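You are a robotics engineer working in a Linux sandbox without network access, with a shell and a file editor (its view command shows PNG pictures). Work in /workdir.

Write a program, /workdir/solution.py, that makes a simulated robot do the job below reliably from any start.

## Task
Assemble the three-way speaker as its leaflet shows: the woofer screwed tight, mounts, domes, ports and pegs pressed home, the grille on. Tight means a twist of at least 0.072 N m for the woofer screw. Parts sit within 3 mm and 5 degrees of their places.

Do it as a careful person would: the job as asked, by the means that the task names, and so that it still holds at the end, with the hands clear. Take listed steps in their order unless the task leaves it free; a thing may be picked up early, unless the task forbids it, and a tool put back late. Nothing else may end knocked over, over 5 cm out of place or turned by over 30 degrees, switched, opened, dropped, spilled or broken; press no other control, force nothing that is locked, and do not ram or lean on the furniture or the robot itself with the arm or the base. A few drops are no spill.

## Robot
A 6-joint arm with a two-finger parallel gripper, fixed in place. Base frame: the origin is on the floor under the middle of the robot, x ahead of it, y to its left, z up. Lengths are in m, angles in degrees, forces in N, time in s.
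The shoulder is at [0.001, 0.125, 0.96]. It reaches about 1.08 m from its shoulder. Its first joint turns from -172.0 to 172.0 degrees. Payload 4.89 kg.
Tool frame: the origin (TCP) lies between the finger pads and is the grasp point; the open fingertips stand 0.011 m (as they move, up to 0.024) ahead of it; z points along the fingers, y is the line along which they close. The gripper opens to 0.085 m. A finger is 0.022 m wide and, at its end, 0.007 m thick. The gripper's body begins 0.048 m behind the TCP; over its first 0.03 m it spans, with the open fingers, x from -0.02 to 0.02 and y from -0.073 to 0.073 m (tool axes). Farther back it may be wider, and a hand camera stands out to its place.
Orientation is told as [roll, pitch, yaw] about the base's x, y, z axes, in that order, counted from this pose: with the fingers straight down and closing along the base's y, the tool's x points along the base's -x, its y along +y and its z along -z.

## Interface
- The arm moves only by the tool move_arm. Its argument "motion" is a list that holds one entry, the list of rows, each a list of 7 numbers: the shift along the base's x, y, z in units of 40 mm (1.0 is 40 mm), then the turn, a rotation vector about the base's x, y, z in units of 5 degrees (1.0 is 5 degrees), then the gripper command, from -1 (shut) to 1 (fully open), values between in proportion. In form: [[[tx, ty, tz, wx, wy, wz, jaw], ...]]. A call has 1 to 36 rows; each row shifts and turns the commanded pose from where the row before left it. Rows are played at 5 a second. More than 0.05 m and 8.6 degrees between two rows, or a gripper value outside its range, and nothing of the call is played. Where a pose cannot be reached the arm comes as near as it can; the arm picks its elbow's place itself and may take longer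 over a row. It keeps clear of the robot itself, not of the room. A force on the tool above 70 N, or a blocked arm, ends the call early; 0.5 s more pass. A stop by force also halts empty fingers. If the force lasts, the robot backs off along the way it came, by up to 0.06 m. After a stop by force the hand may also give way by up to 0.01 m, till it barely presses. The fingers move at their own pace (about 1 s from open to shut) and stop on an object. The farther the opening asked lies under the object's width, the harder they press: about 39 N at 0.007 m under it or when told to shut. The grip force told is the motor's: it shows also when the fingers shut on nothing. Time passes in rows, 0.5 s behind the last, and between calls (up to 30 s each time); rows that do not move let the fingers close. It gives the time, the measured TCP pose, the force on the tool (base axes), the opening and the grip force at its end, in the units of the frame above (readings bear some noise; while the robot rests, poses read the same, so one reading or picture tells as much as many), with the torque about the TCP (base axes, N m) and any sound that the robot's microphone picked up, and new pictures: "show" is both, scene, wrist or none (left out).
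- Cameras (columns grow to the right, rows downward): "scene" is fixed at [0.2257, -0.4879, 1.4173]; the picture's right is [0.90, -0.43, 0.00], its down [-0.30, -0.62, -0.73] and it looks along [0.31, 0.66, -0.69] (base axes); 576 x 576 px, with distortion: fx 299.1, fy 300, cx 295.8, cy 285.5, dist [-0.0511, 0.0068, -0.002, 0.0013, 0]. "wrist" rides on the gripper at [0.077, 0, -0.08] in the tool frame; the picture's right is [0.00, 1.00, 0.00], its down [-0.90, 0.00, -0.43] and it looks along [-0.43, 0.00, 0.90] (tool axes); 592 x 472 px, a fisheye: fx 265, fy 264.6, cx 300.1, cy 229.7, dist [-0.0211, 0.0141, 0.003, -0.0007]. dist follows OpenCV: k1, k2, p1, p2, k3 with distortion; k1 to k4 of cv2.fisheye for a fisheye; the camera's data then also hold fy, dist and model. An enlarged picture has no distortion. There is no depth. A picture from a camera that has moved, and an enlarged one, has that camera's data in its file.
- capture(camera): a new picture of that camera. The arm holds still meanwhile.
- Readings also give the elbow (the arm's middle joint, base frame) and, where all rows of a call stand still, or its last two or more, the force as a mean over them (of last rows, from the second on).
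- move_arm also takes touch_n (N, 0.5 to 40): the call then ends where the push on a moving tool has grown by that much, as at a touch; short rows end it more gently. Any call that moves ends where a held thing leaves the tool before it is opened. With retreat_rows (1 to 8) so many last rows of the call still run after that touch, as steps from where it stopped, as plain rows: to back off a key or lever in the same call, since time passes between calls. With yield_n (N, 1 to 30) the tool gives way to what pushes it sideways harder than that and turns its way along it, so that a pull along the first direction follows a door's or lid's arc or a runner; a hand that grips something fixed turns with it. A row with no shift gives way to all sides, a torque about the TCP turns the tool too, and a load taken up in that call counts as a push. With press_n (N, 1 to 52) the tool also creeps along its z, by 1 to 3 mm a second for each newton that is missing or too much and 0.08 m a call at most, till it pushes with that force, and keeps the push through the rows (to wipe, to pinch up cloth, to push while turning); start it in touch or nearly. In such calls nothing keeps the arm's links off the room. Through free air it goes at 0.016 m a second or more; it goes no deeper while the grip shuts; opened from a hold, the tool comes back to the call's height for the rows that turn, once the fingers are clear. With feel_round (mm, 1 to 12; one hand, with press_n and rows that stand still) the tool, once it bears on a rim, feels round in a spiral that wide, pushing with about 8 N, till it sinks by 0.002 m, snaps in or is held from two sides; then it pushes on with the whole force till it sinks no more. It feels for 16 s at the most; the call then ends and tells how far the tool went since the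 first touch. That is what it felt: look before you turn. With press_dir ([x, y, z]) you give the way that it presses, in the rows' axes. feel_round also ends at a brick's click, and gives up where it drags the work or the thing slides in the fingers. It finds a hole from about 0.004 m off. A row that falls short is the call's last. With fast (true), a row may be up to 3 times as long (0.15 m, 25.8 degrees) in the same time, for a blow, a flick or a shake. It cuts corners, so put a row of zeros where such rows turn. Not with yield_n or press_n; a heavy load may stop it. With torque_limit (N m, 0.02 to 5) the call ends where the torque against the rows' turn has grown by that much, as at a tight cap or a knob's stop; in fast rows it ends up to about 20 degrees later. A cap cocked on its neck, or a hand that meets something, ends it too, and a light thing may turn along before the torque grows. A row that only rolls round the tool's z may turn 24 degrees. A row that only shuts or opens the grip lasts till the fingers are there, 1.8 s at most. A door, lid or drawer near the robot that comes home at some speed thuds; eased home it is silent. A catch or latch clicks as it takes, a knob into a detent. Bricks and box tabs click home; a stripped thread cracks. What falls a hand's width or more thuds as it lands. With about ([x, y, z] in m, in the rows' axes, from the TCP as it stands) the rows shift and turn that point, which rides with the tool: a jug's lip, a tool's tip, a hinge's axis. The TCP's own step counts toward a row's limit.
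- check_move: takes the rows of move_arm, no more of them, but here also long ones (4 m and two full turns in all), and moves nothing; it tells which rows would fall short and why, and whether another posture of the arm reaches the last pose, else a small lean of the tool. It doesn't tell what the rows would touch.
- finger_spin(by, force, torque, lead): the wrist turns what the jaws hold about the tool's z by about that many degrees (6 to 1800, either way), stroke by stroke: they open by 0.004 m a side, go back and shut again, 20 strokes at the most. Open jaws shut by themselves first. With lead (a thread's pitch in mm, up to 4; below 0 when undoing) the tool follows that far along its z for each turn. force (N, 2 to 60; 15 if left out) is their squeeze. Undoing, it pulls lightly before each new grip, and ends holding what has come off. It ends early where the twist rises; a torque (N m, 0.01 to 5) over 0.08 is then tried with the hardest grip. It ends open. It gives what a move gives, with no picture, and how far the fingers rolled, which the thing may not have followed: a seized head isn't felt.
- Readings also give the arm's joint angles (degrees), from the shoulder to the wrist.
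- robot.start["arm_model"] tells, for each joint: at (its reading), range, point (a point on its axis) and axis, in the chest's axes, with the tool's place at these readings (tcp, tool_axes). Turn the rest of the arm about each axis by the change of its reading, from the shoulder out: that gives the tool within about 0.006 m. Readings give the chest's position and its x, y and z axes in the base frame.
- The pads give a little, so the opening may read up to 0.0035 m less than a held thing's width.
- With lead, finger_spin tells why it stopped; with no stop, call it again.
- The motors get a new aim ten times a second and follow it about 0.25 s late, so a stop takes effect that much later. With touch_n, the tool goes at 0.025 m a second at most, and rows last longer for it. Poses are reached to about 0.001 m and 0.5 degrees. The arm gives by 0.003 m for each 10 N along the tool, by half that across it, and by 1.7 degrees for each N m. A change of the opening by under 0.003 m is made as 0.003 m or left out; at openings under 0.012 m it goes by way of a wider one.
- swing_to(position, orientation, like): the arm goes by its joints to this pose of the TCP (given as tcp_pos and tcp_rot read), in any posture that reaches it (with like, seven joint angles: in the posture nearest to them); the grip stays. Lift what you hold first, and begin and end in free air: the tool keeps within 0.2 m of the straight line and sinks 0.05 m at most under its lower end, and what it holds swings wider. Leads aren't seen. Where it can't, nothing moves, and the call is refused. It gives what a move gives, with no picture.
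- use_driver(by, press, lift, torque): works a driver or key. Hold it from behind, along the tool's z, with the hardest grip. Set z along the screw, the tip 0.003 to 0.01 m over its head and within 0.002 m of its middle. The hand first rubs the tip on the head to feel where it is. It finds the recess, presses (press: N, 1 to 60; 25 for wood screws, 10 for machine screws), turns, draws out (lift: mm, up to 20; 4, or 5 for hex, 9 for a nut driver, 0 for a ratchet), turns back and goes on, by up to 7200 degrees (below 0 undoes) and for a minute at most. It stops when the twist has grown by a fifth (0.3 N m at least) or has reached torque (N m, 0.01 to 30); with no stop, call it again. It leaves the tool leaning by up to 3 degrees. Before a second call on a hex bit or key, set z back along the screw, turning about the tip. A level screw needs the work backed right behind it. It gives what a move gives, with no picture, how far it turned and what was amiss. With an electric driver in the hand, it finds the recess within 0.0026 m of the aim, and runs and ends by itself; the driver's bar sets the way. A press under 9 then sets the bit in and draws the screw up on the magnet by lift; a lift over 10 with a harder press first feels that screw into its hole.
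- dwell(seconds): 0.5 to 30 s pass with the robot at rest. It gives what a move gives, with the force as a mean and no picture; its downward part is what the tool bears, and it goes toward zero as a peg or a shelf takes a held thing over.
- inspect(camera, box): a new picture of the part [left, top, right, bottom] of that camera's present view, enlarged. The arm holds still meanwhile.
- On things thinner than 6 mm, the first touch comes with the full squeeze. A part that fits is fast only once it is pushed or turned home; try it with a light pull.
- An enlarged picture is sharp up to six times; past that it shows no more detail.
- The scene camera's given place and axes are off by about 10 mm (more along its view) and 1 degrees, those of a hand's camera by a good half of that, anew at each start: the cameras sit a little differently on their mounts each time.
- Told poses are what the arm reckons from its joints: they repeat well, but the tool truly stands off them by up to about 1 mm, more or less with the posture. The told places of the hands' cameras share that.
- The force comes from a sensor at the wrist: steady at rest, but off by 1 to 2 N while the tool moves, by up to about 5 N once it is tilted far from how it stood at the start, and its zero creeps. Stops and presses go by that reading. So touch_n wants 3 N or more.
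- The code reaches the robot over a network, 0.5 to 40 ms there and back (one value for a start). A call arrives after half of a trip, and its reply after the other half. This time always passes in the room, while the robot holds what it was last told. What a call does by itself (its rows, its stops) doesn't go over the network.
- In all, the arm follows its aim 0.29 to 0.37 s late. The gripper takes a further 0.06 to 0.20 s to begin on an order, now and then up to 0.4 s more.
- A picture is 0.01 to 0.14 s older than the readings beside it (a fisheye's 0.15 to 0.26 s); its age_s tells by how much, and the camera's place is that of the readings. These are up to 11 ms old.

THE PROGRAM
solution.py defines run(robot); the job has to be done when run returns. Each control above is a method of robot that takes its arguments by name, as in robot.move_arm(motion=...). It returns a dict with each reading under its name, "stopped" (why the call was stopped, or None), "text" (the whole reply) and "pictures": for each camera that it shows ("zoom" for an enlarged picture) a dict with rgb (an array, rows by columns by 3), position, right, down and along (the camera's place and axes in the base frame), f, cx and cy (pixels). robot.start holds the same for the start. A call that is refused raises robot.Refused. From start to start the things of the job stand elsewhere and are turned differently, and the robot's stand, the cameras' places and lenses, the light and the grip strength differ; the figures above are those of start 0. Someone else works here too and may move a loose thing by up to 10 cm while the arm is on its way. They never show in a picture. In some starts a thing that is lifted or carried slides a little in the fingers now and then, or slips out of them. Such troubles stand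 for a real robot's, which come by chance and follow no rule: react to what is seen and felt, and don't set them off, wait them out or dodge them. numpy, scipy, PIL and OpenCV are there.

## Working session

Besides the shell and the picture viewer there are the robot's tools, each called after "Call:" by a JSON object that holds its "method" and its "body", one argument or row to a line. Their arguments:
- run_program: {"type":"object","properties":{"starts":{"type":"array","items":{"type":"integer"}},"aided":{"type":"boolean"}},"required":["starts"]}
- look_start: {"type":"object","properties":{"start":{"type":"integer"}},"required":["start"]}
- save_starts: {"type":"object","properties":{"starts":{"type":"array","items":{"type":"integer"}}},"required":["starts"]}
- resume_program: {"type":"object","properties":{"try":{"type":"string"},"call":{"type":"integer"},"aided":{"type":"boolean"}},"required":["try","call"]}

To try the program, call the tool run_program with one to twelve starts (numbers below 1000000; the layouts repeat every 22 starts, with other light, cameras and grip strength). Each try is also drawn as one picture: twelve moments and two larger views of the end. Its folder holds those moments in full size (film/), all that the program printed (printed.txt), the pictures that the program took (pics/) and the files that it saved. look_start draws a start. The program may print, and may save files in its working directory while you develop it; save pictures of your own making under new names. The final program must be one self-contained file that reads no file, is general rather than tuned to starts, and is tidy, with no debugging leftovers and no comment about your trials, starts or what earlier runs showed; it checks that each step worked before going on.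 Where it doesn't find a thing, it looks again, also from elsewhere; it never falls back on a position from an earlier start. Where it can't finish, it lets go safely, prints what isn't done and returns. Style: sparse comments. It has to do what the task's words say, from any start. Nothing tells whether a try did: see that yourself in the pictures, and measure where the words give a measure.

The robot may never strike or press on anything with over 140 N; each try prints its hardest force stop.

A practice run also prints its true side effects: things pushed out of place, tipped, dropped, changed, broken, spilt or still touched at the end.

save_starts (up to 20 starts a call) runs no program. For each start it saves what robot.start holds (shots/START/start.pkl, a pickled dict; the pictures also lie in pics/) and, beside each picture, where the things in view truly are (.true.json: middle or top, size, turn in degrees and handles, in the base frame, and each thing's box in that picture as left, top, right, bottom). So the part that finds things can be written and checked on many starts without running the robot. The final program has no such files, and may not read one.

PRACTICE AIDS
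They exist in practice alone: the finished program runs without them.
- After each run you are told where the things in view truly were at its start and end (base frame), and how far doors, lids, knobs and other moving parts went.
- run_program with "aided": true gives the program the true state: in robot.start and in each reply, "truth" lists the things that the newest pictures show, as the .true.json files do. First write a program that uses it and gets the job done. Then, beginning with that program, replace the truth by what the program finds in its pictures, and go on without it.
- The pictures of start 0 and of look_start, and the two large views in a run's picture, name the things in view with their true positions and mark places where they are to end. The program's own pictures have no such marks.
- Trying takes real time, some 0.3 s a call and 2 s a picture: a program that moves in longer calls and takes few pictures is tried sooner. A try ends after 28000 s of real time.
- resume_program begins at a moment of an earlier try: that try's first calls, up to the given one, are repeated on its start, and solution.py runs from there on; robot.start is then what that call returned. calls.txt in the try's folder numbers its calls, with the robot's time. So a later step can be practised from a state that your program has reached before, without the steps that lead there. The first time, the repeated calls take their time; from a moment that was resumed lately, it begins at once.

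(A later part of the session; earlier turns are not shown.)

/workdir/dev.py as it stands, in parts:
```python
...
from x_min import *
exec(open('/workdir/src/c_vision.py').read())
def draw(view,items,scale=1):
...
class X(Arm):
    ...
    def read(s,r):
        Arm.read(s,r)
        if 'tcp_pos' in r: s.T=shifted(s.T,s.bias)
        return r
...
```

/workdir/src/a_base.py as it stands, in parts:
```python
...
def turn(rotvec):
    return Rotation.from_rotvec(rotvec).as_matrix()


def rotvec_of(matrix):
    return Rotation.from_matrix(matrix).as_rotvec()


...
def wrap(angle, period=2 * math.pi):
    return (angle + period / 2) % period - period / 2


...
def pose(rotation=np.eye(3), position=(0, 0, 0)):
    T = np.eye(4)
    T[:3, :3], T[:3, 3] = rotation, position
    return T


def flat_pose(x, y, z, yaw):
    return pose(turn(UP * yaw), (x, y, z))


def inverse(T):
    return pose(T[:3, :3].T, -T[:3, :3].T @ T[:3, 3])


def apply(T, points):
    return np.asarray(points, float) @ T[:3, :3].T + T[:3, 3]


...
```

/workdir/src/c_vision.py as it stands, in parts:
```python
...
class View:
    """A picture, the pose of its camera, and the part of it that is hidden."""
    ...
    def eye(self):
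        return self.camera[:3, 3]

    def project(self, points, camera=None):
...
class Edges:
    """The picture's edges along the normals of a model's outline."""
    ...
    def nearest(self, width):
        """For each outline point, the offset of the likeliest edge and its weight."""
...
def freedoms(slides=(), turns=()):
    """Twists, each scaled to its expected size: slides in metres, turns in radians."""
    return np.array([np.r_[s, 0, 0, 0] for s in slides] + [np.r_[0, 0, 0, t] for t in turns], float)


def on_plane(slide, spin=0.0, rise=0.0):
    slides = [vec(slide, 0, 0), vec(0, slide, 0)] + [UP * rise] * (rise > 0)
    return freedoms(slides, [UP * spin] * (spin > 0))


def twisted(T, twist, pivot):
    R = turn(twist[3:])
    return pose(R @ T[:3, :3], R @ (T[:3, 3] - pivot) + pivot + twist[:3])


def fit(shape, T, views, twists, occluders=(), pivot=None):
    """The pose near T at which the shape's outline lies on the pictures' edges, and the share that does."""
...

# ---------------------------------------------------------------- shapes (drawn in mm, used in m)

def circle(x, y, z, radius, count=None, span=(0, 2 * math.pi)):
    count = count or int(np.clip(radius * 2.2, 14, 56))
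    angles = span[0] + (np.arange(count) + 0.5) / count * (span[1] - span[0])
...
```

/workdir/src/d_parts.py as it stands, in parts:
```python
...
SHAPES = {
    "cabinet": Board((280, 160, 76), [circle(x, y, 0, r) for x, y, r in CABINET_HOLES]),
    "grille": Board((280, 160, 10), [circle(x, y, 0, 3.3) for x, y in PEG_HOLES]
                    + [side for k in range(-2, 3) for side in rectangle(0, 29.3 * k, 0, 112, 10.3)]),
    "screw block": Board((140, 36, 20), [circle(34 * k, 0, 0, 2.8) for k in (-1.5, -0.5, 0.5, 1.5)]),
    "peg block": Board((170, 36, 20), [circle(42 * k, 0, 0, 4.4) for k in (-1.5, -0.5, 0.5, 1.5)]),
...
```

Call:
{"method": "run_program", "body": {
  "starts": [11,12,13,14,15,16,17,18,19,21],
  "aided": true
}}

```text
start 11: the program ran to its end; ended at 54 s after 63 calls; force stops 0; side effects: none; picture: runs/023_start11/film.png
truly, at the start (base frame, m): three-way cabinet middle [0.591, 0.479, 0.758], turned -37.0 degrees; square woofer middle [0.863, 0.382, 0.753], turned 64.0 degrees; slatted grille middle [0.368, 0.715, 0.725], turned -32.0 degrees; midrange mount middle [0.507, 0.326, 0.74], turned 81.0 degrees; dome midrange middle [0.667, 0.265, 0.739], turned -148.0 degrees; tweeter mount middle [0.317, 0.433, 0.735], turned -175.0 degrees; dome tweeter middle [0.528, 0.175, 0.734], turned 163.0 degrees; bass port middle [0.427, 0.295, 0.736], turned 52.0 degrees; bass port middle [0.666, 0.069, 0.736], turned -95.0 degrees; grille peg middle [0.396, 0.351, 0.727], turned -160.0 degrees; grille peg middle [0.145, 0.661, 0.727], turned 44.0 degrees; grille peg middle [0.399, 0.807, 0.727], turned -56.0 degrees; grille peg middle [0.507, 0.717, 0.737], turned 45.0 degrees; screw block middle [0.612, 0.202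, 0.73], turned -45.0 degrees; electric cross screwdriver middle [0.818, 0.162, 0.879], turned 30.0 degrees
truly, at the end (base frame, m): three-way cabinet middle [0.591, 0.479, 0.758], turned -37.0 degrees; square woofer middle [0.863, 0.382, 0.753], turned 64.0 degrees; slatted grille middle [0.368, 0.715, 0.725], turned -32.0 degrees; woofer screw middle [0.712, 0.199, 0.723], turned -141.0 degrees; woofer screw middle [0.714, 0.332, 0.723], turned 54.0 degrees; woofer screw middle [0.609, 0.138, 0.723], turned 13.0 degrees; woofer screw middle [0.805, 0.285, 0.723], turned 6.0 degrees; midrange mount middle [0.507, 0.326, 0.74], turned 81.0 degrees; dome midrange middle [0.667, 0.265, 0.739], turned -148.0 degrees; tweeter mount middle [0.317, 0.433, 0.735], turned -175.0 degrees; dome tweeter middle [0.528, 0.175, 0.734], turned 163.0 degrees; bass port middle [0.427, 0.295, 0.736], turned 52.0 degrees; bass port middle [0.666, 0.069, 0.736], turned -95.0 degrees; grille peg middle [0.396, 0.351, 0.727], turned -160.0 degrees; grille peg middle [0.145, 0.661, 0.727], turned 44.0 degrees; grille peg middle [0.507, 0.717, 0.737], turned 45.0 degrees
truly, parts that move: way bar (green end pushed in: it drives in; red: o slides from -5 (shut) to 5 (open) mm: 5 at the start, 5 to 5 on the way, 5 at the end
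tiles 14 grip 29.8 real 95

start 12: the program ran to its end; ended at 58 s after 63 calls; force stops 0; side effects: none; picture: runs/023_start12/film.png
truly, at the start (base frame, m): three-way cabinet middle [0.696, 0.428, 0.758], turned 56.0 degrees; square woofer middle [0.92, 0.297, 0.753], turned -128.0 degrees; slatted grille middle [0.543, 0.674, 0.725], turned -47.0 degrees; midrange mount middle [0.451, 0.335, 0.74], turned 141.0 degrees; dome midrange middle [0.76, 0.25, 0.739], turned -2.0 degrees; tweeter mount middle [0.513, 0.285, 0.735], turned 78.0 degrees; dome tweeter middle [0.833, 0.067, 0.734], turned 117.0 degrees; bass port middle [0.733, 0.158, 0.736], turned 127.0 degrees; bass port middle [0.69, 0.025, 0.736], turned -92.0 degrees; grille peg middle [0.226, 0.506, 0.727], turned 100.0 degrees; grille peg middle [0.441, 0.516, 0.727], turned -141.0 degrees; grille peg middle [0.527, 0.738, 0.737], turned -9.0 degrees; grille peg middle [0.355, 0.369, 0.727], turned -128.0 degrees; peg block middle [0.343, 0.555, 0.73], turned -45.0 degrees
truly, at the end (base frame, m): three-way cabinet middle [0.696, 0.428, 0.758], turned 56.0 degrees; square woofer middle [0.92, 0.297, 0.753], turned -128.0 degrees; slatted grille middle [0.543, 0.674, 0.725], turned -47.0 degrees; woofer screw middle [0.811, 0.181, 0.723], turned -83.0 degrees; woofer screw middle [0.552, 0.229, 0.723], turned -41.0 degrees; woofer screw middle [0.796, 0.118, 0.723], turned -44.0 degrees; woofer screw middle [0.615, 0.228, 0.723], turned 125.0 degrees; midrange mount middle [0.451, 0.335, 0.74], turned 141.0 degrees; dome midrange middle [0.76, 0.25, 0.739], turned -2.0 degrees; tweeter mount middle [0.513, 0.285, 0.735], turned 78.0 degrees; dome tweeter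 middle [0.833, 0.067, 0.734], turned 117.0 degrees; bass port middle [0.733, 0.158, 0.736], turned 127.0 degrees; bass port middle [0.69, 0.025, 0.736], turned -92.0 degrees; grille peg middle [0.226, 0.506, 0.727], turned 100.0 degrees; grille peg middle [0.441, 0.516, 0.727], turned -141.0 degrees; grille peg middle [0.527, 0.738, 0.737], turned -9.0 degrees
tiles 14 grip 33.8 real 91

start 13: the program ran to its end; ended at 55 s after 64 calls; force stops 0; side effects: none; picture: runs/023_start13/film.png
truly, at the start (base frame, m): three-way cabinet middle [0.672, 0.389, 0.758], turned -45.0 degrees; square woofer middle [0.915, 0.255, 0.753], turned 6.0 degrees; slatted grille middle [0.454, 0.671, 0.725], turned -53.0 degrees; woofer screw middle [0.514, 0.228, 0.723], turned -158.0 degrees; midrange mount middle [0.459, 0.34, 0.74], turned 164.0 degrees; dome midrange middle [0.832, 0.183, 0.739], turned 44.0 degrees; tweeter mount middle [0.728, 0.514, 0.735], turned 135.0 degrees; dome tweeter middle [0.63, 0.102, 0.734], turned -32.0 degrees; bass port middle [0.565, 0.277, 0.736], turned -69.0 degrees; bass port middle [0.664, 0.051, 0.736], turned -129.0 degrees; grille peg middle [0.309, 0.656, 0.727], turned -169.0 degrees; grille peg middle [0.541, 0.662, 0.736], turned -109.0 degrees; grille peg middle [0.584, 0.589, 0.736], turned -50.0 degrees; grille peg middle [0.513, 0.6, 0.736], turned -119.0 degrees; peg block middle [0.353, 0.467, 0.73], turned -45.0 degrees
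truly, at the end (base frame, m): three-way cabinet middle [0.672, 0.389, 0.758], turned -45.0 degrees; square woofer middle [0.915, 0.255, 0.753], turned 6.0 degrees; slatted grille middle [0.454, 0.671, 0.725], turned -53.0 degrees; woofer screw middle [0.783, 0.25, 0.723], turned -15.0 degrees; woofer screw middle [0.747, 0.146, 0.723], turned -37.0 degrees; woofer screw middle [0.514, 0.228, 0.723], turned -158.0 degrees; midrange mount middle [0.459, 0.34, 0.74], turned 164.0 degrees; dome midrange middle [0.832, 0.183, 0.739], turned 44.0 degrees; tweeter mount middle [0.728, 0.514, 0.735], turned 135.0 degrees; dome tweeter middle [0.63, 0.102, 0.734], turned -32.0 degrees; bass port middle [0.565, 0.277, 0.736], turned -69.0 degrees; bass port middle [0.664, 0.051, 0.736], turned -129.0 degrees; grille peg middle [0.309, 0.656, 0.727], turned -169.0 degrees; grille peg middle [0.541, 0.662, 0.736], turned -109.0 degrees; grille peg middle [0.584, 0.589, 0.736], turned -50.0 degrees; grille peg middle [0.513, 0.6, 0.736], turned -119.0 degrees
tiles 14 grip 26.6 real 94

start 14: the program ran to its end; ended at 56 s after 61 calls; force stops 0; side effects: none; picture: runs/023_start14/film.png
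truly, at the start (base frame, m): three-way cabinet middle [0.742, 0.318, 0.758], turned -45.0 degrees; square woofer middle [0.991, 0.256, 0.753], turned 123.0 degrees; slatted grille middle [0.504, 0.542, 0.725], turned -50.0 degrees; woofer screw middle [0.684, 0.071, 0.723], turned -85.0 degrees; woofer screw middle [0.759, 0.141, 0.723], turned -178.0 degrees; woofer screw middle [0.503, 0.226, 0.723], turned 154.0 degrees; midrange mount middle [0.589, 0.268, 0.74], turned -8.0 degrees; dome midrange middle [0.899, -0.082, 0.739], turned -50.0 degrees; tweeter mount middle [0.799, 0.095, 0.735], turned 37.0 degrees; dome tweeter middle [0.771, -0.037, 0.734], turned -134.0 degrees; bass port middle [0.895, 0.128, 0.736], turned -53.0 degrees; bass port middle [0.64, 0.152, 0.736], turned 5.0 degrees; grille peg middle [0.384, 0.307, 0.727], turned 178.0 degrees; grille peg middle [0.519, 0.38, 0.727], turned -165.0 degrees; grille peg middle [0.374, 0.337, 0.727], turned -133.0 degrees; grille peg middle [0.606, 0.396, 0.727], turned 119.0 degrees
truly, at the end (base frame, m): three-way cabinet middle [0.742, 0.318, 0.758], turned -45.0 degrees; square woofer middle [0.991, 0.256, 0.753], turned 123.0 degrees; slatted grille middle [0.504, 0.542, 0.725], turned -50.0 degrees; woofer screw middle [0.684, 0.071, 0.723], turned -85.0 degrees; woofer screw middle [0.759, 0.141, 0.723], turned -178.0 degrees; woofer screw middle [0.503, 0.226, 0.723], turned 154.0 degrees; woofer screw middle [0.943, 0.156, 0.724], turned 177.0 degrees; midrange mount middle [0.589, 0.268, 0.74], turned -8.0 degrees; dome midrange middle [0.899, -0.082, 0.739], turned -50.0 degrees; tweeter mount middle [0.799, 0.095, 0.735], turned 37.0 degrees; dome tweeter middle [0.771, -0.037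, 0.734], turned -134.0 degrees; bass port middle [0.895, 0.128, 0.736], turned -53.0 degrees; bass port middle [0.64, 0.152, 0.736], turned 5.0 degrees; grille peg middle [0.384, 0.307, 0.727], turned 178.0 degrees; grille peg middle [0.519, 0.38, 0.727], turned -165.0 degrees; grille peg middle [0.374, 0.337, 0.727], turned -133.0 degrees
truly, parts that move: way bar (green end pushed in: it drives in; red: o slides from -5 (shut) to 5 (open) mm: 5 at the start, 5 to 5 on the way, 5 at the end
tiles 13 grip 21.3 real 87

start 15: the program ran to its end; ended at 56 s after 63 calls; force stops 0; side effects: none; picture: runs/023_start15/film.png
truly, at the start (base frame, m): three-way cabinet middle [0.672, 0.389, 0.758], turned -45.0 degrees; square woofer middle [0.915, 0.314, 0.753], turned 67.0 degrees; slatted grille middle [0.46, 0.661, 0.725], turned -35.0 degrees; midrange mount middle [0.386, 0.383, 0.74], turned -10.0 degrees; dome midrange middle [0.623, 0.239, 0.739], turned 23.0 degrees; tweeter mount middle [0.514, 0.313, 0.735], turned 15.0 degrees; dome tweeter middle [0.885, 0.033, 0.734], turned -116.0 degrees; bass port middle [0.737, 0.175, 0.736], turned 138.0 degrees; bass port middle [0.845, 0.132, 0.736], turned -12.0 degrees; grille peg middle [0.518, 0.738, 0.73], turned 55.0 degrees; grille peg middle [0.472, 0.62, 0.727], turned 56.0 degrees; grille peg middle [0.258, 0.616, 0.727], turned -125.0 degrees; grille peg middle [0.539, 0.542, 0.737], turned 111.0 degrees; peg block middle [0.323, 0.529, 0.73], turned -68.0 degrees; black terminal nut middle [0.205, 0.743, 0.73], turned -45.0 degrees; red terminal nut middle [0.252, 0.801, 0.73], turned -45.0 degrees
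truly, at the end (base frame, m): three-way cabinet middle [0.672, 0.389, 0.758], turned -45.0 degrees; square woofer middle [0.915, 0.314, 0.753], turned 67.0 degrees; slatted grille middle [0.46, 0.661, 0.725], turned -35.0 degrees; woofer screw middle [0.651, 0.067, 0.723], turned 147.0 degrees; woofer screw middle [0.816, 0.272, 0.723], turned -133.0 degrees; woofer screw middle [0.566, 0.291, 0.723], turned -163.0 degrees; woofer screw middle [0.819, 0.186, 0.723], turned -65.0 degrees; midrange mount middle [0.386, 0.383, 0.74], turned -10.0 degrees; dome midrange middle [0.623, 0.239, 0.739], turned 23.0 degrees; tweeter mount middle [0.514, 0.313, 0.735], turned 15.0 degrees; dome tweeter middle [0.885, 0.033, 0.734], turned -116.0 degrees; bass port middle [0.737, 0.175, 0.736], turned 138.0 degrees; bass port middle [0.845, 0.132, 0.736], turned -12.0 degrees; grille peg middle [0.518, 0.738, 0.73], turned 55.0 degrees; grille peg middle [0.472, 0.62, 0.727], turned 56.0 degrees; grille peg middle [0.258, 0.616, 0.727], turned -125.0 degrees
tiles 14 grip 28.5 real 89

start 16: the program ran to its end; ended at 57 s after 64 calls; force stops 0; side effects: none; picture: runs/023_start16/film.png
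truly, at the start (base frame, m): three-way cabinet middle [0.495, -0.566, 0.758], turned -135.0 degrees; square woofer middle [0.411, -0.795, 0.753], turned 27.0 degrees; slatted grille middle [0.804, -0.41, 0.725], turned -158.0 degrees; woofer screw middle [0.277, -0.61, 0.723], turned -143.0 degrees; woofer screw middle [0.487, -0.424, 0.723], turned 65.0 degrees; woofer screw middle [0.325, -0.639, 0.723], turned 171.0 degrees; woofer screw middle [0.336, -0.857, 0.723], turned -66.0 degrees; midrange mount middle [0.647, -0.613, 0.74], turned -106.0 degrees; dome midrange middle [0.285, -0.744, 0.739], turned 6.0 degrees; tweeter mount middle [0.438, -0.389, 0.735], turned -33.0 degrees; dome tweeter middle [0.061, -0.698, 0.734], turned 117.0 degrees; bass port middle [0.305, -0.487, 0.736], turned 71.0 degrees; bass port middle [0.387, -0.506, 0.736], turned -126.0 degrees; grille peg middle [0.732, -0.496, 0.736], turned 14.0 degrees; grille peg middle [0.736, -0.4, 0.736], turned -163.0 degrees; grille peg middle [0.836, -0.363, 0.727], turned 109.0 degrees
truly, at the end (base frame, m): three-way cabinet middle [0.495, -0.566, 0.758], turned -135.0 degrees; square woofer middle [0.411, -0.795, 0.753], turned 27.0 degrees; slatted grille middle [0.804, -0.41, 0.725], turned -158.0 degrees; woofer screw middle [0.277, -0.61, 0.723], turned -143.0 degrees; woofer screw middle [0.487, -0.424, 0.723], turned 65.0 degrees; woofer screw middle [0.325, -0.639, 0.723], turned 171.0 degrees; woofer screw middle [0.336, -0.857, 0.723], turned -66.0 degrees; midrange mount middle [0.647, -0.613, 0.74], turned -106.0 degrees; dome midrange middle [0.285, -0.744, 0.739], turned 6.0 degrees; tweeter mount middle [0.438, -0.389, 0.735], turned -33.0 degrees; dome tweeter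 middle [0.061, -0.698, 0.734], turned 117.0 degrees; bass port middle [0.305, -0.487, 0.736], turned 71.0 degrees; bass port middle [0.387, -0.506, 0.736], turned -126.0 degrees; grille peg middle [0.732, -0.496, 0.736], turned 14.0 degrees; grille peg middle [0.736, -0.4, 0.736], turned -163.0 degrees; grille peg middle [0.836, -0.363, 0.727], turned 109.0 degrees
tiles 14 grip 22.1 real 88

start 17: the program ran to its end; ended at 54 s after 60 calls; force stops 0; side effects: none; picture: runs/023_start17/film.png
truly, at the start (base frame, m): three-way cabinet middle [0.767, 0.325, 0.758], turned 135.0 degrees; square woofer middle [0.985, 0.236, 0.753], turned -54.0 degrees; slatted grille middle [0.528, 0.599, 0.725], turned -34.0 degrees; woofer screw middle [0.588, 0.155, 0.723], turned -53.0 degrees; midrange mount middle [0.516, 0.286, 0.74], turned 73.0 degrees; dome midrange middle [0.953, 0.113, 0.739], turned -135.0 degrees; tweeter mount middle [0.608, 0.258, 0.735], turned 134.0 degrees; dome tweeter middle [0.749, -0.013, 0.734], turned -41.0 degrees; bass port middle [0.665, 0.099, 0.736], turned -49.0 degrees; bass port middle [0.922, -0.071, 0.736], turned -96.0 degrees; grille peg middle [0.543, 0.626, 0.737], turned -65.0 degrees; grille peg middle [0.524, 0.182, 0.727], turned 145.0 degrees; grille peg middle [0.701, 0.569, 0.727], turned -19.0 degrees; grille peg middle [0.348, 0.54, 0.727], turned 27.0 degrees; screw block middle [0.788, 0.025, 0.73], turned -45.0 degrees; electric cross screwdriver middle [1.018, 0.01, 0.879], turned 44.0 degrees
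truly, at the end (base frame, m): three-way cabinet middle [0.767, 0.325, 0.758], turned 135.0 degrees; square woofer middle [0.985, 0.236, 0.753], turned -54.0 degrees; slatted grille middle [0.528, 0.599, 0.725], turned -34.0 degrees; woofer screw middle [0.88, 0.099, 0.723], turned -54.0 degrees; woofer screw middle [0.737, 0.171, 0.723], turned 127.0 degrees; woofer screw middle [0.695, 0.195, 0.724], turned -164.0 degrees; woofer screw middle [0.588, 0.155, 0.723], turned -53.0 degrees; midrange mount middle [0.516, 0.286, 0.74], turned 73.0 degrees; dome midrange middle [0.953, 0.113, 0.739], turned -135.0 degrees; tweeter mount middle [0.608, 0.258, 0.735], turned 134.0 degrees; dome tweeter middle [0.749, -0.013, 0.734], turned -41.0 degrees; bass port middle [0.665, 0.099, 0.736], turned -49.0 degrees; bass port middle [0.922, -0.071, 0.736], turned -96.0 degrees; grille peg middle [0.543, 0.626, 0.737], turned -65.0 degrees; grille peg middle [0.524, 0.182, 0.727], turned 145.0 degrees; grille peg middle [0.701, 0.569, 0.727], turned -19.0 degrees
tiles 13 grip 27.9 real 74

start 18: the program ran to its end; ended at 49 s after 57 calls; force stops 0; side effects: none; picture: runs/023_start18/film.png
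truly, at the start (base frame, m): three-way cabinet middle [0.778, 0.354, 0.758], turned -45.0 degrees; square woofer middle [1.041, 0.283, 0.753], turned -26.0 degrees; slatted grille middle [0.555, 0.576, 0.725], turned -45.0 degrees; midrange mount middle [0.56, 0.312, 0.74], turned 79.0 degrees; dome midrange middle [0.797, -0.013, 0.739], turned -123.0 degrees; tweeter mount middle [0.913, 0.414, 0.735], turned -147.0 degrees; dome tweeter middle [0.921, 0.169, 0.734], turned -87.0 degrees; bass port middle [0.735, 0.195, 0.736], turned 66.0 degrees; bass port middle [0.664, 0.162, 0.736], turned 41.0 degrees; grille peg middle [0.577, 0.403, 0.727], turned -31.0 degrees; grille peg middle [0.645, 0.263, 0.727], turned 34.0 degrees; grille peg middle [0.723, 0.534, 0.727], turned 127.0 degrees; grille peg middle [0.777, 0.534, 0.727], turned -170.0 degrees; peg block middle [0.46, 0.431, 0.73], turned -45.0 degrees; black terminal nut middle [0.311, 0.707, 0.73], turned -45.0 degrees
truly, at the end (base frame, m): three-way cabinet middle [0.778, 0.354, 0.758], turned -45.0 degrees; square woofer middle [1.041, 0.283, 0.753], turned -26.0 degrees; slatted grille middle [0.555, 0.576, 0.725], turned -45.0 degrees; woofer screw middle [0.876, 0.212, 0.723], turned 116.0 degrees; woofer screw middle [0.935, 0.025, 0.723], turned -152.0 degrees; woofer screw middle [0.685, 0.233, 0.723], turned 108.0 degrees; midrange mount middle [0.56, 0.312, 0.74], turned 79.0 degrees; dome midrange middle [0.797, -0.013, 0.739], turned -123.0 degrees; tweeter mount middle [0.913, 0.414, 0.735], turned -147.0 degrees; dome tweeter middle [0.921, 0.169, 0.734], turned -87.0 degrees; bass port middle [0.735, 0.195, 0.736], turned 66.0 degrees; bass port middle [0.664, 0.162, 0.736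], turned 41.0 degrees; grille peg middle [0.577, 0.403, 0.727], turned -31.0 degrees; grille peg middle [0.645, 0.263, 0.727], turned 34.0 degrees; grille peg middle [0.723, 0.534, 0.727], turned 127.0 degrees; grille peg middle [0.777, 0.534, 0.727], turned -170.0 degrees
tiles 12 grip 31.5 real 71

start 19: the program ran to its end; ended at 56 s after 64 calls; force stops 0; side effects: none; picture: runs/023_start19/film.png
truly, at the start (base frame, m): three-way cabinet middle [0.363, 0.648, 0.758], turned 2.0 degrees; square woofer middle [0.598, 0.721, 0.753], turned 19.0 degrees; slatted grille middle [0.011, 0.739, 0.725], turned 23.0 degrees; woofer screw middle [0.471, 0.445, 0.723], turned 14.0 degrees; woofer screw middle [0.286, 0.528, 0.723], turned -131.0 degrees; woofer screw middle [0.532, 0.554, 0.723], turned 128.0 degrees; midrange mount middle [0.206, 0.413, 0.74], turned -84.0 degrees; dome midrange middle [0.765, 0.522, 0.739], turned -132.0 degrees; tweeter mount middle [0.156, 0.565, 0.735], turned 90.0 degrees; dome tweeter middle [0.325, 0.468, 0.734], turned 98.0 degrees; bass port middle [0.494, 0.788, 0.736], turned -44.0 degrees; bass port middle [0.644, 0.587, 0.736], turned -165.0 degrees; grille peg middle [0.144, 0.689, 0.73], turned -75.0 degrees; grille peg middle [0.052, 0.805, 0.737], turned -91.0 degrees; grille peg middle [0.238, 0.789, 0.727], turned -124.0 degrees; grille peg middle [-0.005, 0.748, 0.737], turned -97.0 degrees
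truly, at the end (base frame, m): three-way cabinet middle [0.363, 0.648, 0.758], turned 2.0 degrees; square woofer middle [0.598, 0.721, 0.753], turned 19.0 degrees; slatted grille middle [0.011, 0.739, 0.725], turned 23.0 degrees; woofer screw middle [0.471, 0.445, 0.723], turned 14.0 degrees; woofer screw middle [0.286, 0.528, 0.723], turned -131.0 degrees; woofer screw middle [0.532, 0.554, 0.723], turned 128.0 degrees; midrange mount middle [0.206, 0.413, 0.74], turned -84.0 degrees; dome midrange middle [0.765, 0.522, 0.739], turned -132.0 degrees; tweeter mount middle [0.156, 0.565, 0.735], turned 90.0 degrees; dome tweeter middle [0.325, 0.468, 0.734], turned 98.0 degrees; bass port middle [0.494, 0.788, 0.736], turned -44.0 degrees; bass port middle [0.644, 0.587, 0.736], turned -165.0 degrees; grille peg middle [0.144, 0.689, 0.73], turned -75.0 degrees; grille peg middle [0.052, 0.805, 0.737], turned -91.0 degrees; grille peg middle [0.238, 0.789, 0.727], turned -124.0 degrees; grille peg middle [-0.005, 0.748, 0.737], turned -97.0 degrees
tiles 14 grip 28.6 real 93

start 21: the program ran to its end; ended at 51 s after 60 calls; force stops 0; side effects: none; picture: runs/023_start21/film.png
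truly, at the start (base frame, m): three-way cabinet middle [0.8, 0.1, 0.758], turned -90.0 degrees; square woofer middle [0.836, -0.116, 0.753], turned -171.0 degrees; slatted grille middle [0.792, 0.463, 0.725], turned -112.0 degrees; midrange mount middle [0.649, 0.208, 0.74], turned 170.0 degrees; dome midrange middle [0.614, 0.036, 0.739], turned -159.0 degrees; tweeter mount middle [0.621, 0.122, 0.735], turned -65.0 degrees; dome tweeter middle [0.682, -0.188, 0.734], turned -82.0 degrees; bass port middle [0.561, -0.075, 0.736], turned -30.0 degrees; bass port middle [0.947, -0.11, 0.736], turned -42.0 degrees; grille peg middle [0.583, 0.394, 0.727], turned 137.0 degrees; grille peg middle [0.566, 0.343, 0.727], turned -98.0 degrees; grille peg middle [0.911, 0.215, 0.727], turned 69.0 degrees; grille peg middle [0.769, 0.382, 0.737], turned -177.0 degrees; electric cross screwdriver middle [0.672, -0.308, 0.879], turned 2.0 degrees; cross screwdriver middle [0.755, -0.304, 0.821], turned 2.0 degrees; screw block middle [0.625, -0.14, 0.73], turned -90.0 degrees
truly, at the end (base frame, m): three-way cabinet middle [0.8, 0.1, 0.758], turned -90.0 degrees; square woofer middle [0.836, -0.116, 0.753], turned -171.0 degrees; slatted grille middle [0.792, 0.463, 0.725], turned -112.0 degrees; woofer screw middle [0.629, -0.028, 0.723], turned -75.0 degrees; woofer screw middle [0.685, -0.037, 0.723], turned -120.0 degrees; woofer screw middle [0.88, -0.255, 0.723], turned -76.0 degrees; woofer screw middle [0.696, 0.133, 0.723], turned 141.0 degrees; midrange mount middle [0.649, 0.208, 0.74], turned 170.0 degrees; dome midrange middle [0.614, 0.036, 0.739], turned -159.0 degrees; tweeter mount middle [0.621, 0.122, 0.735], turned -65.0 degrees; dome tweeter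 middle [0.682, -0.188, 0.734], turned -82.0 degrees; bass port middle [0.561, -0.075, 0.736], turned -30.0 degrees; bass port middle [0.947, -0.11, 0.736], turned -42.0 degrees; grille peg middle [0.583, 0.394, 0.727], turned 137.0 degrees; grille peg middle [0.566, 0.343, 0.727], turned -98.0 degrees; grille peg middle [0.911, 0.215, 0.727], turned 69.0 degrees
tiles 13 grip 24.3 real 89
```

```bash
cd /workdir && mkdir -p data && for s in $(seq 0 21); do d=$(ls -d runs/02[123]_start$s | tail -1); mkdir -p data/$s; cp $d/recs.pkl $d/start.pkl data/$s/; done; cat > t10.py <<'E'
from dev import *
names={}
for s in range(22):
    recs=pickle.load(open(f'data/{s}/recs.pkl','rb')); th={}
    for p in recs:
        for t in p['truth'] or []:
            if 'centre' in t and 'size' in t: th[(t['name'],tuple(t['centre']))]=t
    th=list(th.values()); pickle.dump(th,open(f'data/{s}/truth.pkl','wb'))
    for t in th: names.setdefault(t['name'],[0,t['size'],t['foot_top_z']])[0]+=1
    g=[t for t in th if t['name']=='slatted grille'][0]; G=flat_pose(*g['centre'][:2],.73,math.radians(g['yaw']))
    out=[]
    for t in th:
        if t['name']=='grille peg':
            l=apply(inverse(G),t['centre'])*1000
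            if abs(l[0])<145 and abs(l[1])<85 and l[2]<5.5: out.append((l.round().tolist(),round(math.degrees(wrap(math.radians(t['yaw']-g['yaw']),math.pi))),t['tilt']))
    r=lambda n:[round(math.hypot(t['centre'][0]-.06,t['centre'][1]),2) for t in th if t['name']==n]
    print(s,'screws',r('woofer screw'),'pegs',r('grille peg'),'grille',r('slatted grille'),'slot',out)
for k,v in names.items(): print(k,v)
E
python3 t10.py
```

```text
0 screws [0.79, 0.73, 0.96, 0.64] pegs [0.82, 0.87, 0.9, 0.77] grille [0.87] slot []
1 screws [0.94, 0.82, 0.88, 0.7] pegs [0.82, 0.88, 0.68, 0.66] grille [0.82] slot []
2 screws [0.74, 0.92, 0.63, 0.8] pegs [0.55, 0.38, 0.58, 0.41] grille [0.63] slot [([-69.0, -55.0, -3.0], -89, 90)]
3 screws [0.98, 0.71, 0.84, 0.8] pegs [0.67, 0.71, 0.88, 0.52] grille [0.82] slot []
4 screws [0.8, 0.7, 0.75, 0.68] pegs [0.74, 0.69, 0.63, 0.71] grille [0.83] slot []
5 screws [0.94, 0.64, 0.63, 0.92] pegs [0.8, 0.48, 0.53, 0.5] grille [0.73] slot []
6 screws [0.69, 0.71, 0.64, 0.69] pegs [0.79, 0.91, 0.64, 0.61] grille [0.87] slot []
7 screws [0.56, 0.88, 0.9, 0.75] pegs [0.63, 0.52, 0.61, 0.61] grille [0.8] slot []
8 screws [0.55, 0.76, 0.79, 1.02] pegs [0.83, 0.89, 0.78, 0.81] grille [0.81] slot []
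9 screws [0.71, 0.82, 0.83, 0.75] pegs [0.66, 0.88, 0.53, 0.67] grille [0.78] slot []
10 screws [0.73, 0.72, 0.81, 0.7] pegs [0.62, 0.6, 0.71, 0.66] grille [0.85] slot []
11 screws [0.73, 0.8, 0.68, 0.57] pegs [0.49, 0.67, 0.88, 0.84] grille [0.78] slot []
12 screws [0.6, 0.77, 0.75, 0.54] pegs [0.53, 0.64, 0.87, 0.47] grille [0.83] slot []
13 screws [0.51, 0.77, 0.86, 0.7] pegs [0.7, 0.82, 0.79, 0.75] grille [0.78] slot []
14 screws [0.63, 0.71, 0.5, 0.9] pegs [0.45, 0.6, 0.46, 0.67] grille [0.7] slot []
15 screws [0.8, 0.58, 0.78, 0.59] pegs [0.87, 0.74, 0.65, 0.72] grille [0.77] slot [([33.0, -27.0, -3.0], -89, 90)]
16 screws [0.65, 0.6, 0.69, 0.9] pegs [0.84, 0.79, 0.86, 0.49] grille [0.85] slot [([-47.0, -32.0, -3.0], 87, 90)]
17 screws [0.55, 0.83, 0.7, 0.66] pegs [0.79, 0.5, 0.86, 0.61] grille [0.76] slot []
18 screws [0.84, 0.91, 0.67, 0.88] pegs [0.66, 0.64, 0.85, 0.89] grille [0.76] slot []
19 screws [0.61, 0.57, 0.73, 0.86] pegs [0.69, 0.81, 0.81, 0.75] grille [0.74] slot []
20 screws [0.79, 0.81, 0.46, 0.87] pegs [0.82, 0.77, 0.86, 0.68] grille [0.82] slot [([-74.0, -57.0, 5.0], 9, 96), ([-70.0, 3.0, -3.0], -89, 90)]
21 screws [0.57, 0.63, 0.65, 0.86] pegs [0.65, 0.61, 0.88, 0.81] grille [0.87] slot []
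three-way cabinet [22, [0.28, 0.16, 0.076], [0.72, 0.796]]
square woofer [22, [0.093, 0.093, 0.066], [0.72, 0.786]]
slatted grille [22, [0.28, 0.16, 0.01], [0.72, 0.73]]
midrange mount [22, [0.06, 0.06, 0.04], [0.72, 0.76]]
dome midrange [22, [0.056, 0.056, 0.038], [0.72, 0.758]]
tweeter mount [22, [0.044, 0.044, 0.03], [0.72, 0.75]]
dome tweeter [22, [0.04, 0.04, 0.028], [0.72, 0.748]]
bass port [44, [0.035, 0.035, 0.053], [0.715, 0.756]]
grille peg [88, [0.014, 0.014, 0.051], [0.729, 0.744]]
peg block [22, [0.17, 0.036, 0.02], [0.72, 0.74]]
woofer screw [88, [0.009, 0.009, 0.02], [0.716, 0.73]]
leaflet [22, [0.42, 0.193, 0.265], [0.72, 0.985]]
electric cross screwdriver [20, [0.042, 0.042, 0.134], [0.812, 0.946]]
red terminal nut [22, [0.024, 0.024, 0.02], [0.72, 0.74]]
black terminal nut [37, [0.024, 0.024, 0.02], [0.72, 0.74]]
screw block [19, [0.14, 0.036, 0.02], [0.72, 0.74]]
cross screwdriver [12, [0.032, 0.028, 0.19], [0.726, 0.916]]
blue wire reel [1, [0.09, 0.09, 0.057], [0.72, 0.777]]
```

```bash
cd /workdir && python3 - <<'E'
s=open('src/c_vision.py').read()
s=s.replace('''

# ---------------------------------------------------------------- shapes (drawn in mm, used in m)
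''','''

def calibrate(views, shape, T):
    """The error of the hand camera's told pose, and the true pose of a level shape seen from several sides."""
    matches = []
    for view in views:
        seen, quality = fit(shape, T, [view], freedoms(np.eye(3) * 0.012, np.eye(3) * 0.015))
        if quality > 0.5:
            edges = Edges(view, shape, seen, 4)
            offsets, weights = edges.nearest(1.0)
            matches.append((view, apply(inverse(seen), edges.points), edges.uv + offsets[:, None] * edges.normals,
                            edges.normals * (weights * (np.abs(offsets) < 1.5))[:, None]))
    if len(matches) < 4:
        return None

    def unpack(x):
        return pose(turn(x[3:6]), x[:3]), twisted(T, np.r_[x[6:9], 0, 0, x[9]], T[:3, 3])

    def errors(x):
        correction, place = unpack(x)
        return np.concatenate([((view.project(apply(place, points), view.told @ correction) - uv) * normals).sum(1)
                               for view, points, uv, normals in matches])

    rough = least_squares(errors, np.zeros(10), x_scale=0.001).x
    return unpack(least_squares(errors, rough, x_scale=0.001, loss="soft_l1", f_scale=0.3).x)


# ---------------------------------------------------------------- shapes (drawn in mm, used in m)
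''')
open('src/c_vision.py','w').write(s)
E
cat > t11.py <<'E'
from dev import *
E1=pickle.load(open('E1.pkl','rb')); print('ref',E1[:3,3]*1000,np.degrees(rotvec_of(E1[:3,:3])))
for s in range(22):
    recs=pickle.load(open(f'data/{s}/recs.pkl','rb')); th=pickle.load(open(f'data/{s}/truth.pkl','rb'))
    c=[t for t in th if t['name']=='three-way cabinet'][0]; T=flat_pose(*c['centre'][:2],.796,math.radians(c['yaw']))
    t0=time.time(); E,C=calibrate([View(p) for p in recs if p['tag']=='cal'],SHAPES['cabinet'],flat_pose(T[0,3]+.012,T[1,3]-.01,.796,math.radians(c['yaw']+2)))
    q=[fit(SHAPES['cabinet'],C,[View(p,E)],on_plane(.001,.005,.001)) for p in recs if p['tag']=='cal']
    print(s,(E[:3,3]*1000).round(2),np.degrees(rotvec_of(E[:3,:3])).round(2),'cab',((C[:3,3]-T[:3,3])*1000).round(2),'q',np.round([x[1] for x in q],2),'scatter',np.round(np.std([x[0][:3,3] for x in q],0)*1000,2),round(time.time()-t0,1))
    pickle.dump((E,C),open(f'data/{s}/cal.pkl','wb'))
E
python3 t11.py
```

```text
ref [-2.8248  3.2671  8.4673] [-0.0234  0.1254 -0.1767]
0 [ 3.59 -0.24 -4.98] [ 0.22 -0.33  0.07] cab [-0.32 -1.21 -0.32] q [0.88 0.99 0.99 1.   0.98 0.92] scatter [0.17 0.17 0.11] 0.7
1 [-2.74  3.66  9.11] [ 0.04  0.1  -0.06] cab [-0.63  0.43 -0.05] q [0.98 0.99 0.99 1.   0.99 0.98] scatter [0.12 0.16 0.12] 0.8
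2 [ 0.9  -5.59  7.49] [-0.31 -0.08  0.22] cab [ 0.04 -0.62 -1.26] q [0.96 0.99 0.99 0.99 0.99 0.98] scatter [0.14 0.19 0.12] 0.6
3 [ 2.31 -1.71 12.8 ] [-0.42 -0.44  0.21] cab [ 0.43 -1.44  0.37] q [0.98 0.99 0.99 1.   0.98 0.98] scatter [0.17 0.2  0.29] 0.6
4 [0.69 4.83 6.84] [-0.09 -0.69  1.19] cab [0.81 1.52 0.49] q [0.97 0.99 0.98 1.   0.98 0.98] scatter [0.35 0.16 0.49] 0.8
5 [-0.42  0.32 -9.76] [-0.09 -0.14  0.98] cab [ 0.63  1.26 -0.8 ] q [0.95 0.99 0.99 1.   0.99 0.98] scatter [0.1  0.25 0.23] 0.7
6 [-0.04  0.3   2.43] [ 0.58 -0.14 -0.1 ] cab [-0.37  0.55 -0.49] q [0.85 0.8  0.89 0.91 0.9  0.85] scatter [0.24 0.2  0.06] 0.6
7 [ 6.51 -0.47  1.77] [-0.44 -0.12  0.44] cab [-1.74 -1.63 -0.54] q [0.97 0.99 0.99 1.   0.99 0.99] scatter [0.43 0.47 0.58] 0.7
8 [ 0.93 -1.35 -1.19] [-0.57 -0.08 -0.07] cab [0.53 0.46 0.27] q [0.95 0.97 0.97 0.99 0.97 0.97] scatter [0.13 0.19 0.1 ] 0.7
9 [1.07 3.45 2.28] [-0.69  0.02  0.28] cab [ 0.36 -2.11 -1.25] q [0.98 0.99 0.99 1.   0.99 0.99] scatter [0.24 0.21 0.23] 0.7
10 [-10.4    2.16   1.31] [ 0.76 -0.13 -0.16] cab [ 0.13 -0.36 -0.67] q [0.96 0.97 0.99 1.   0.99 0.99] scatter [0.45 0.26 0.17] 0.6
11 [7.42 2.31 7.15] [-0.15 -0.11  0.13] cab [-0.82 -0.43 -1.14] q [0.97 0.98 0.96 1.   0.99 0.98] scatter [0.12 0.16 0.1 ] 0.7
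12 [-3.84  2.23 10.02] [-0.15  0.8   0.03] cab [-0.07  0.96  0.09] q [0.9  0.96 0.91 0.98 0.94 0.92] scatter [0.1  0.07 0.08] 0.6
13 [ 3.38  9.67 18.79] [ 0.21 -0.28 -0.08] cab [ 0.2  -0.06 -2.12] q [0.98 0.98 0.93 1.   0.99 0.99] scatter [0.13 0.11 0.16] 0.6
14 [-0.39  3.22  3.88] [0.77 0.6  0.17] cab [ 0.69  1.14 -0.65] q [0.92 0.91 0.93 0.97 0.93 0.95] scatter [0.18 0.21 0.25] 0.6
15 [ 6.88  1.35 -0.72] [ 0.01 -0.2   0.08] cab [ 0.76  0.13 -1.05] q [0.9  0.9  0.95 0.98 0.95 0.9 ] scatter [0.17 0.11 0.14] 0.7
16 [-0.26  0.73 13.51] [-0.4  -0.77  0.12] cab [0.47 0.16 0.08] q [0.92 0.91 0.92 0.96 0.97 0.94] scatter [0.35 0.12 0.14] 0.7
17 [ 0.47 -3.66 -4.43] [0.08 0.11 0.37] cab [ 0.63 -0.17 -0.67] q [0.78 0.81 0.79 0.9  0.86 0.79] scatter [0.11 0.31 0.22] 0.7
18 [-2.18 -4.43 -0.31] [-0.21  0.66 -0.04] cab [ 0.81  0.56 -1.33] q [0.95 0.98 0.98 1.   0.99 0.97] scatter [0.1 0.1 0.2] 0.7
19 [ 1.97 -3.28 -4.05] [-0.19  0.37  0.12] cab [ 1.3   1.65 -1.17] q [0.98 0.98 0.99 1.   0.98 0.98] scatter [0.14 0.2  0.37] 0.7
20 [ 0.06 -2.64  0.53] [-0.72 -0.3  -0.31] cab [-0.35  0.78 -0.27] q [0.98 0.98 0.98 0.99 0.99 0.98] scatter [0.4  0.29 0.32] 0.7
21 [1.26 5.83 4.93] [-0.   -0.31 -0.07] cab [-0.54  0.53  0.43] q [0.77 0.74 0.71 0.85 0.82 0.76] scatter [0.42 0.26 0.35] 0.7
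```

```bash
cd /workdir; ls; ls src data data/0 runs | head -100; wc -l src/*.py dev.py solution.py
```

```text
E1.pkl
__pycache__
data
dev.py
held.pkl
mont.py
pics
runs
shots
show_truth.py
solution.py
src
start0
t1.py
t10.py
t11.py
t2.py
t3.py
t4.py
t5.py
t6.py
t7.py
t8.py
t9.py
v
data:
0
1
10
11
12
13
14
15
16
17
18
19
2
20
21
3
4
5
6
7
8
9

data/0:
cal.pkl
recs.pkl
start.pkl
truth.pkl

runs:
003_start1
004_start1
005_start1
006_start1
007_start1
008_start1
009_start1
010_start1
011_start1
012_start1
013_start1
014_start1
015_start1
016_start1
017_start1
018_start1
019_start1
020_start0
020_start2
020_start3
020_start4
021_start20
021_start3
022_start0
022_start1
022_start10
022_start2
022_start4
022_start5
022_start6
022_start7
022_start8
022_start9
023_start11
023_start12
023_start13
023_start14
023_start15
023_start16
023_start17
023_start18
023_start19
023_start21

src:
__pycache__
a_base.py
b_arm.py
c_vision.py
d_parts.py
x_min.py
   95 src/a_base.py
   57 src/b_arm.py
  307 src/c_vision.py
   67 src/d_parts.py
   73 src/x_min.py
   79 dev.py
   45 solution.py
  723 total
```

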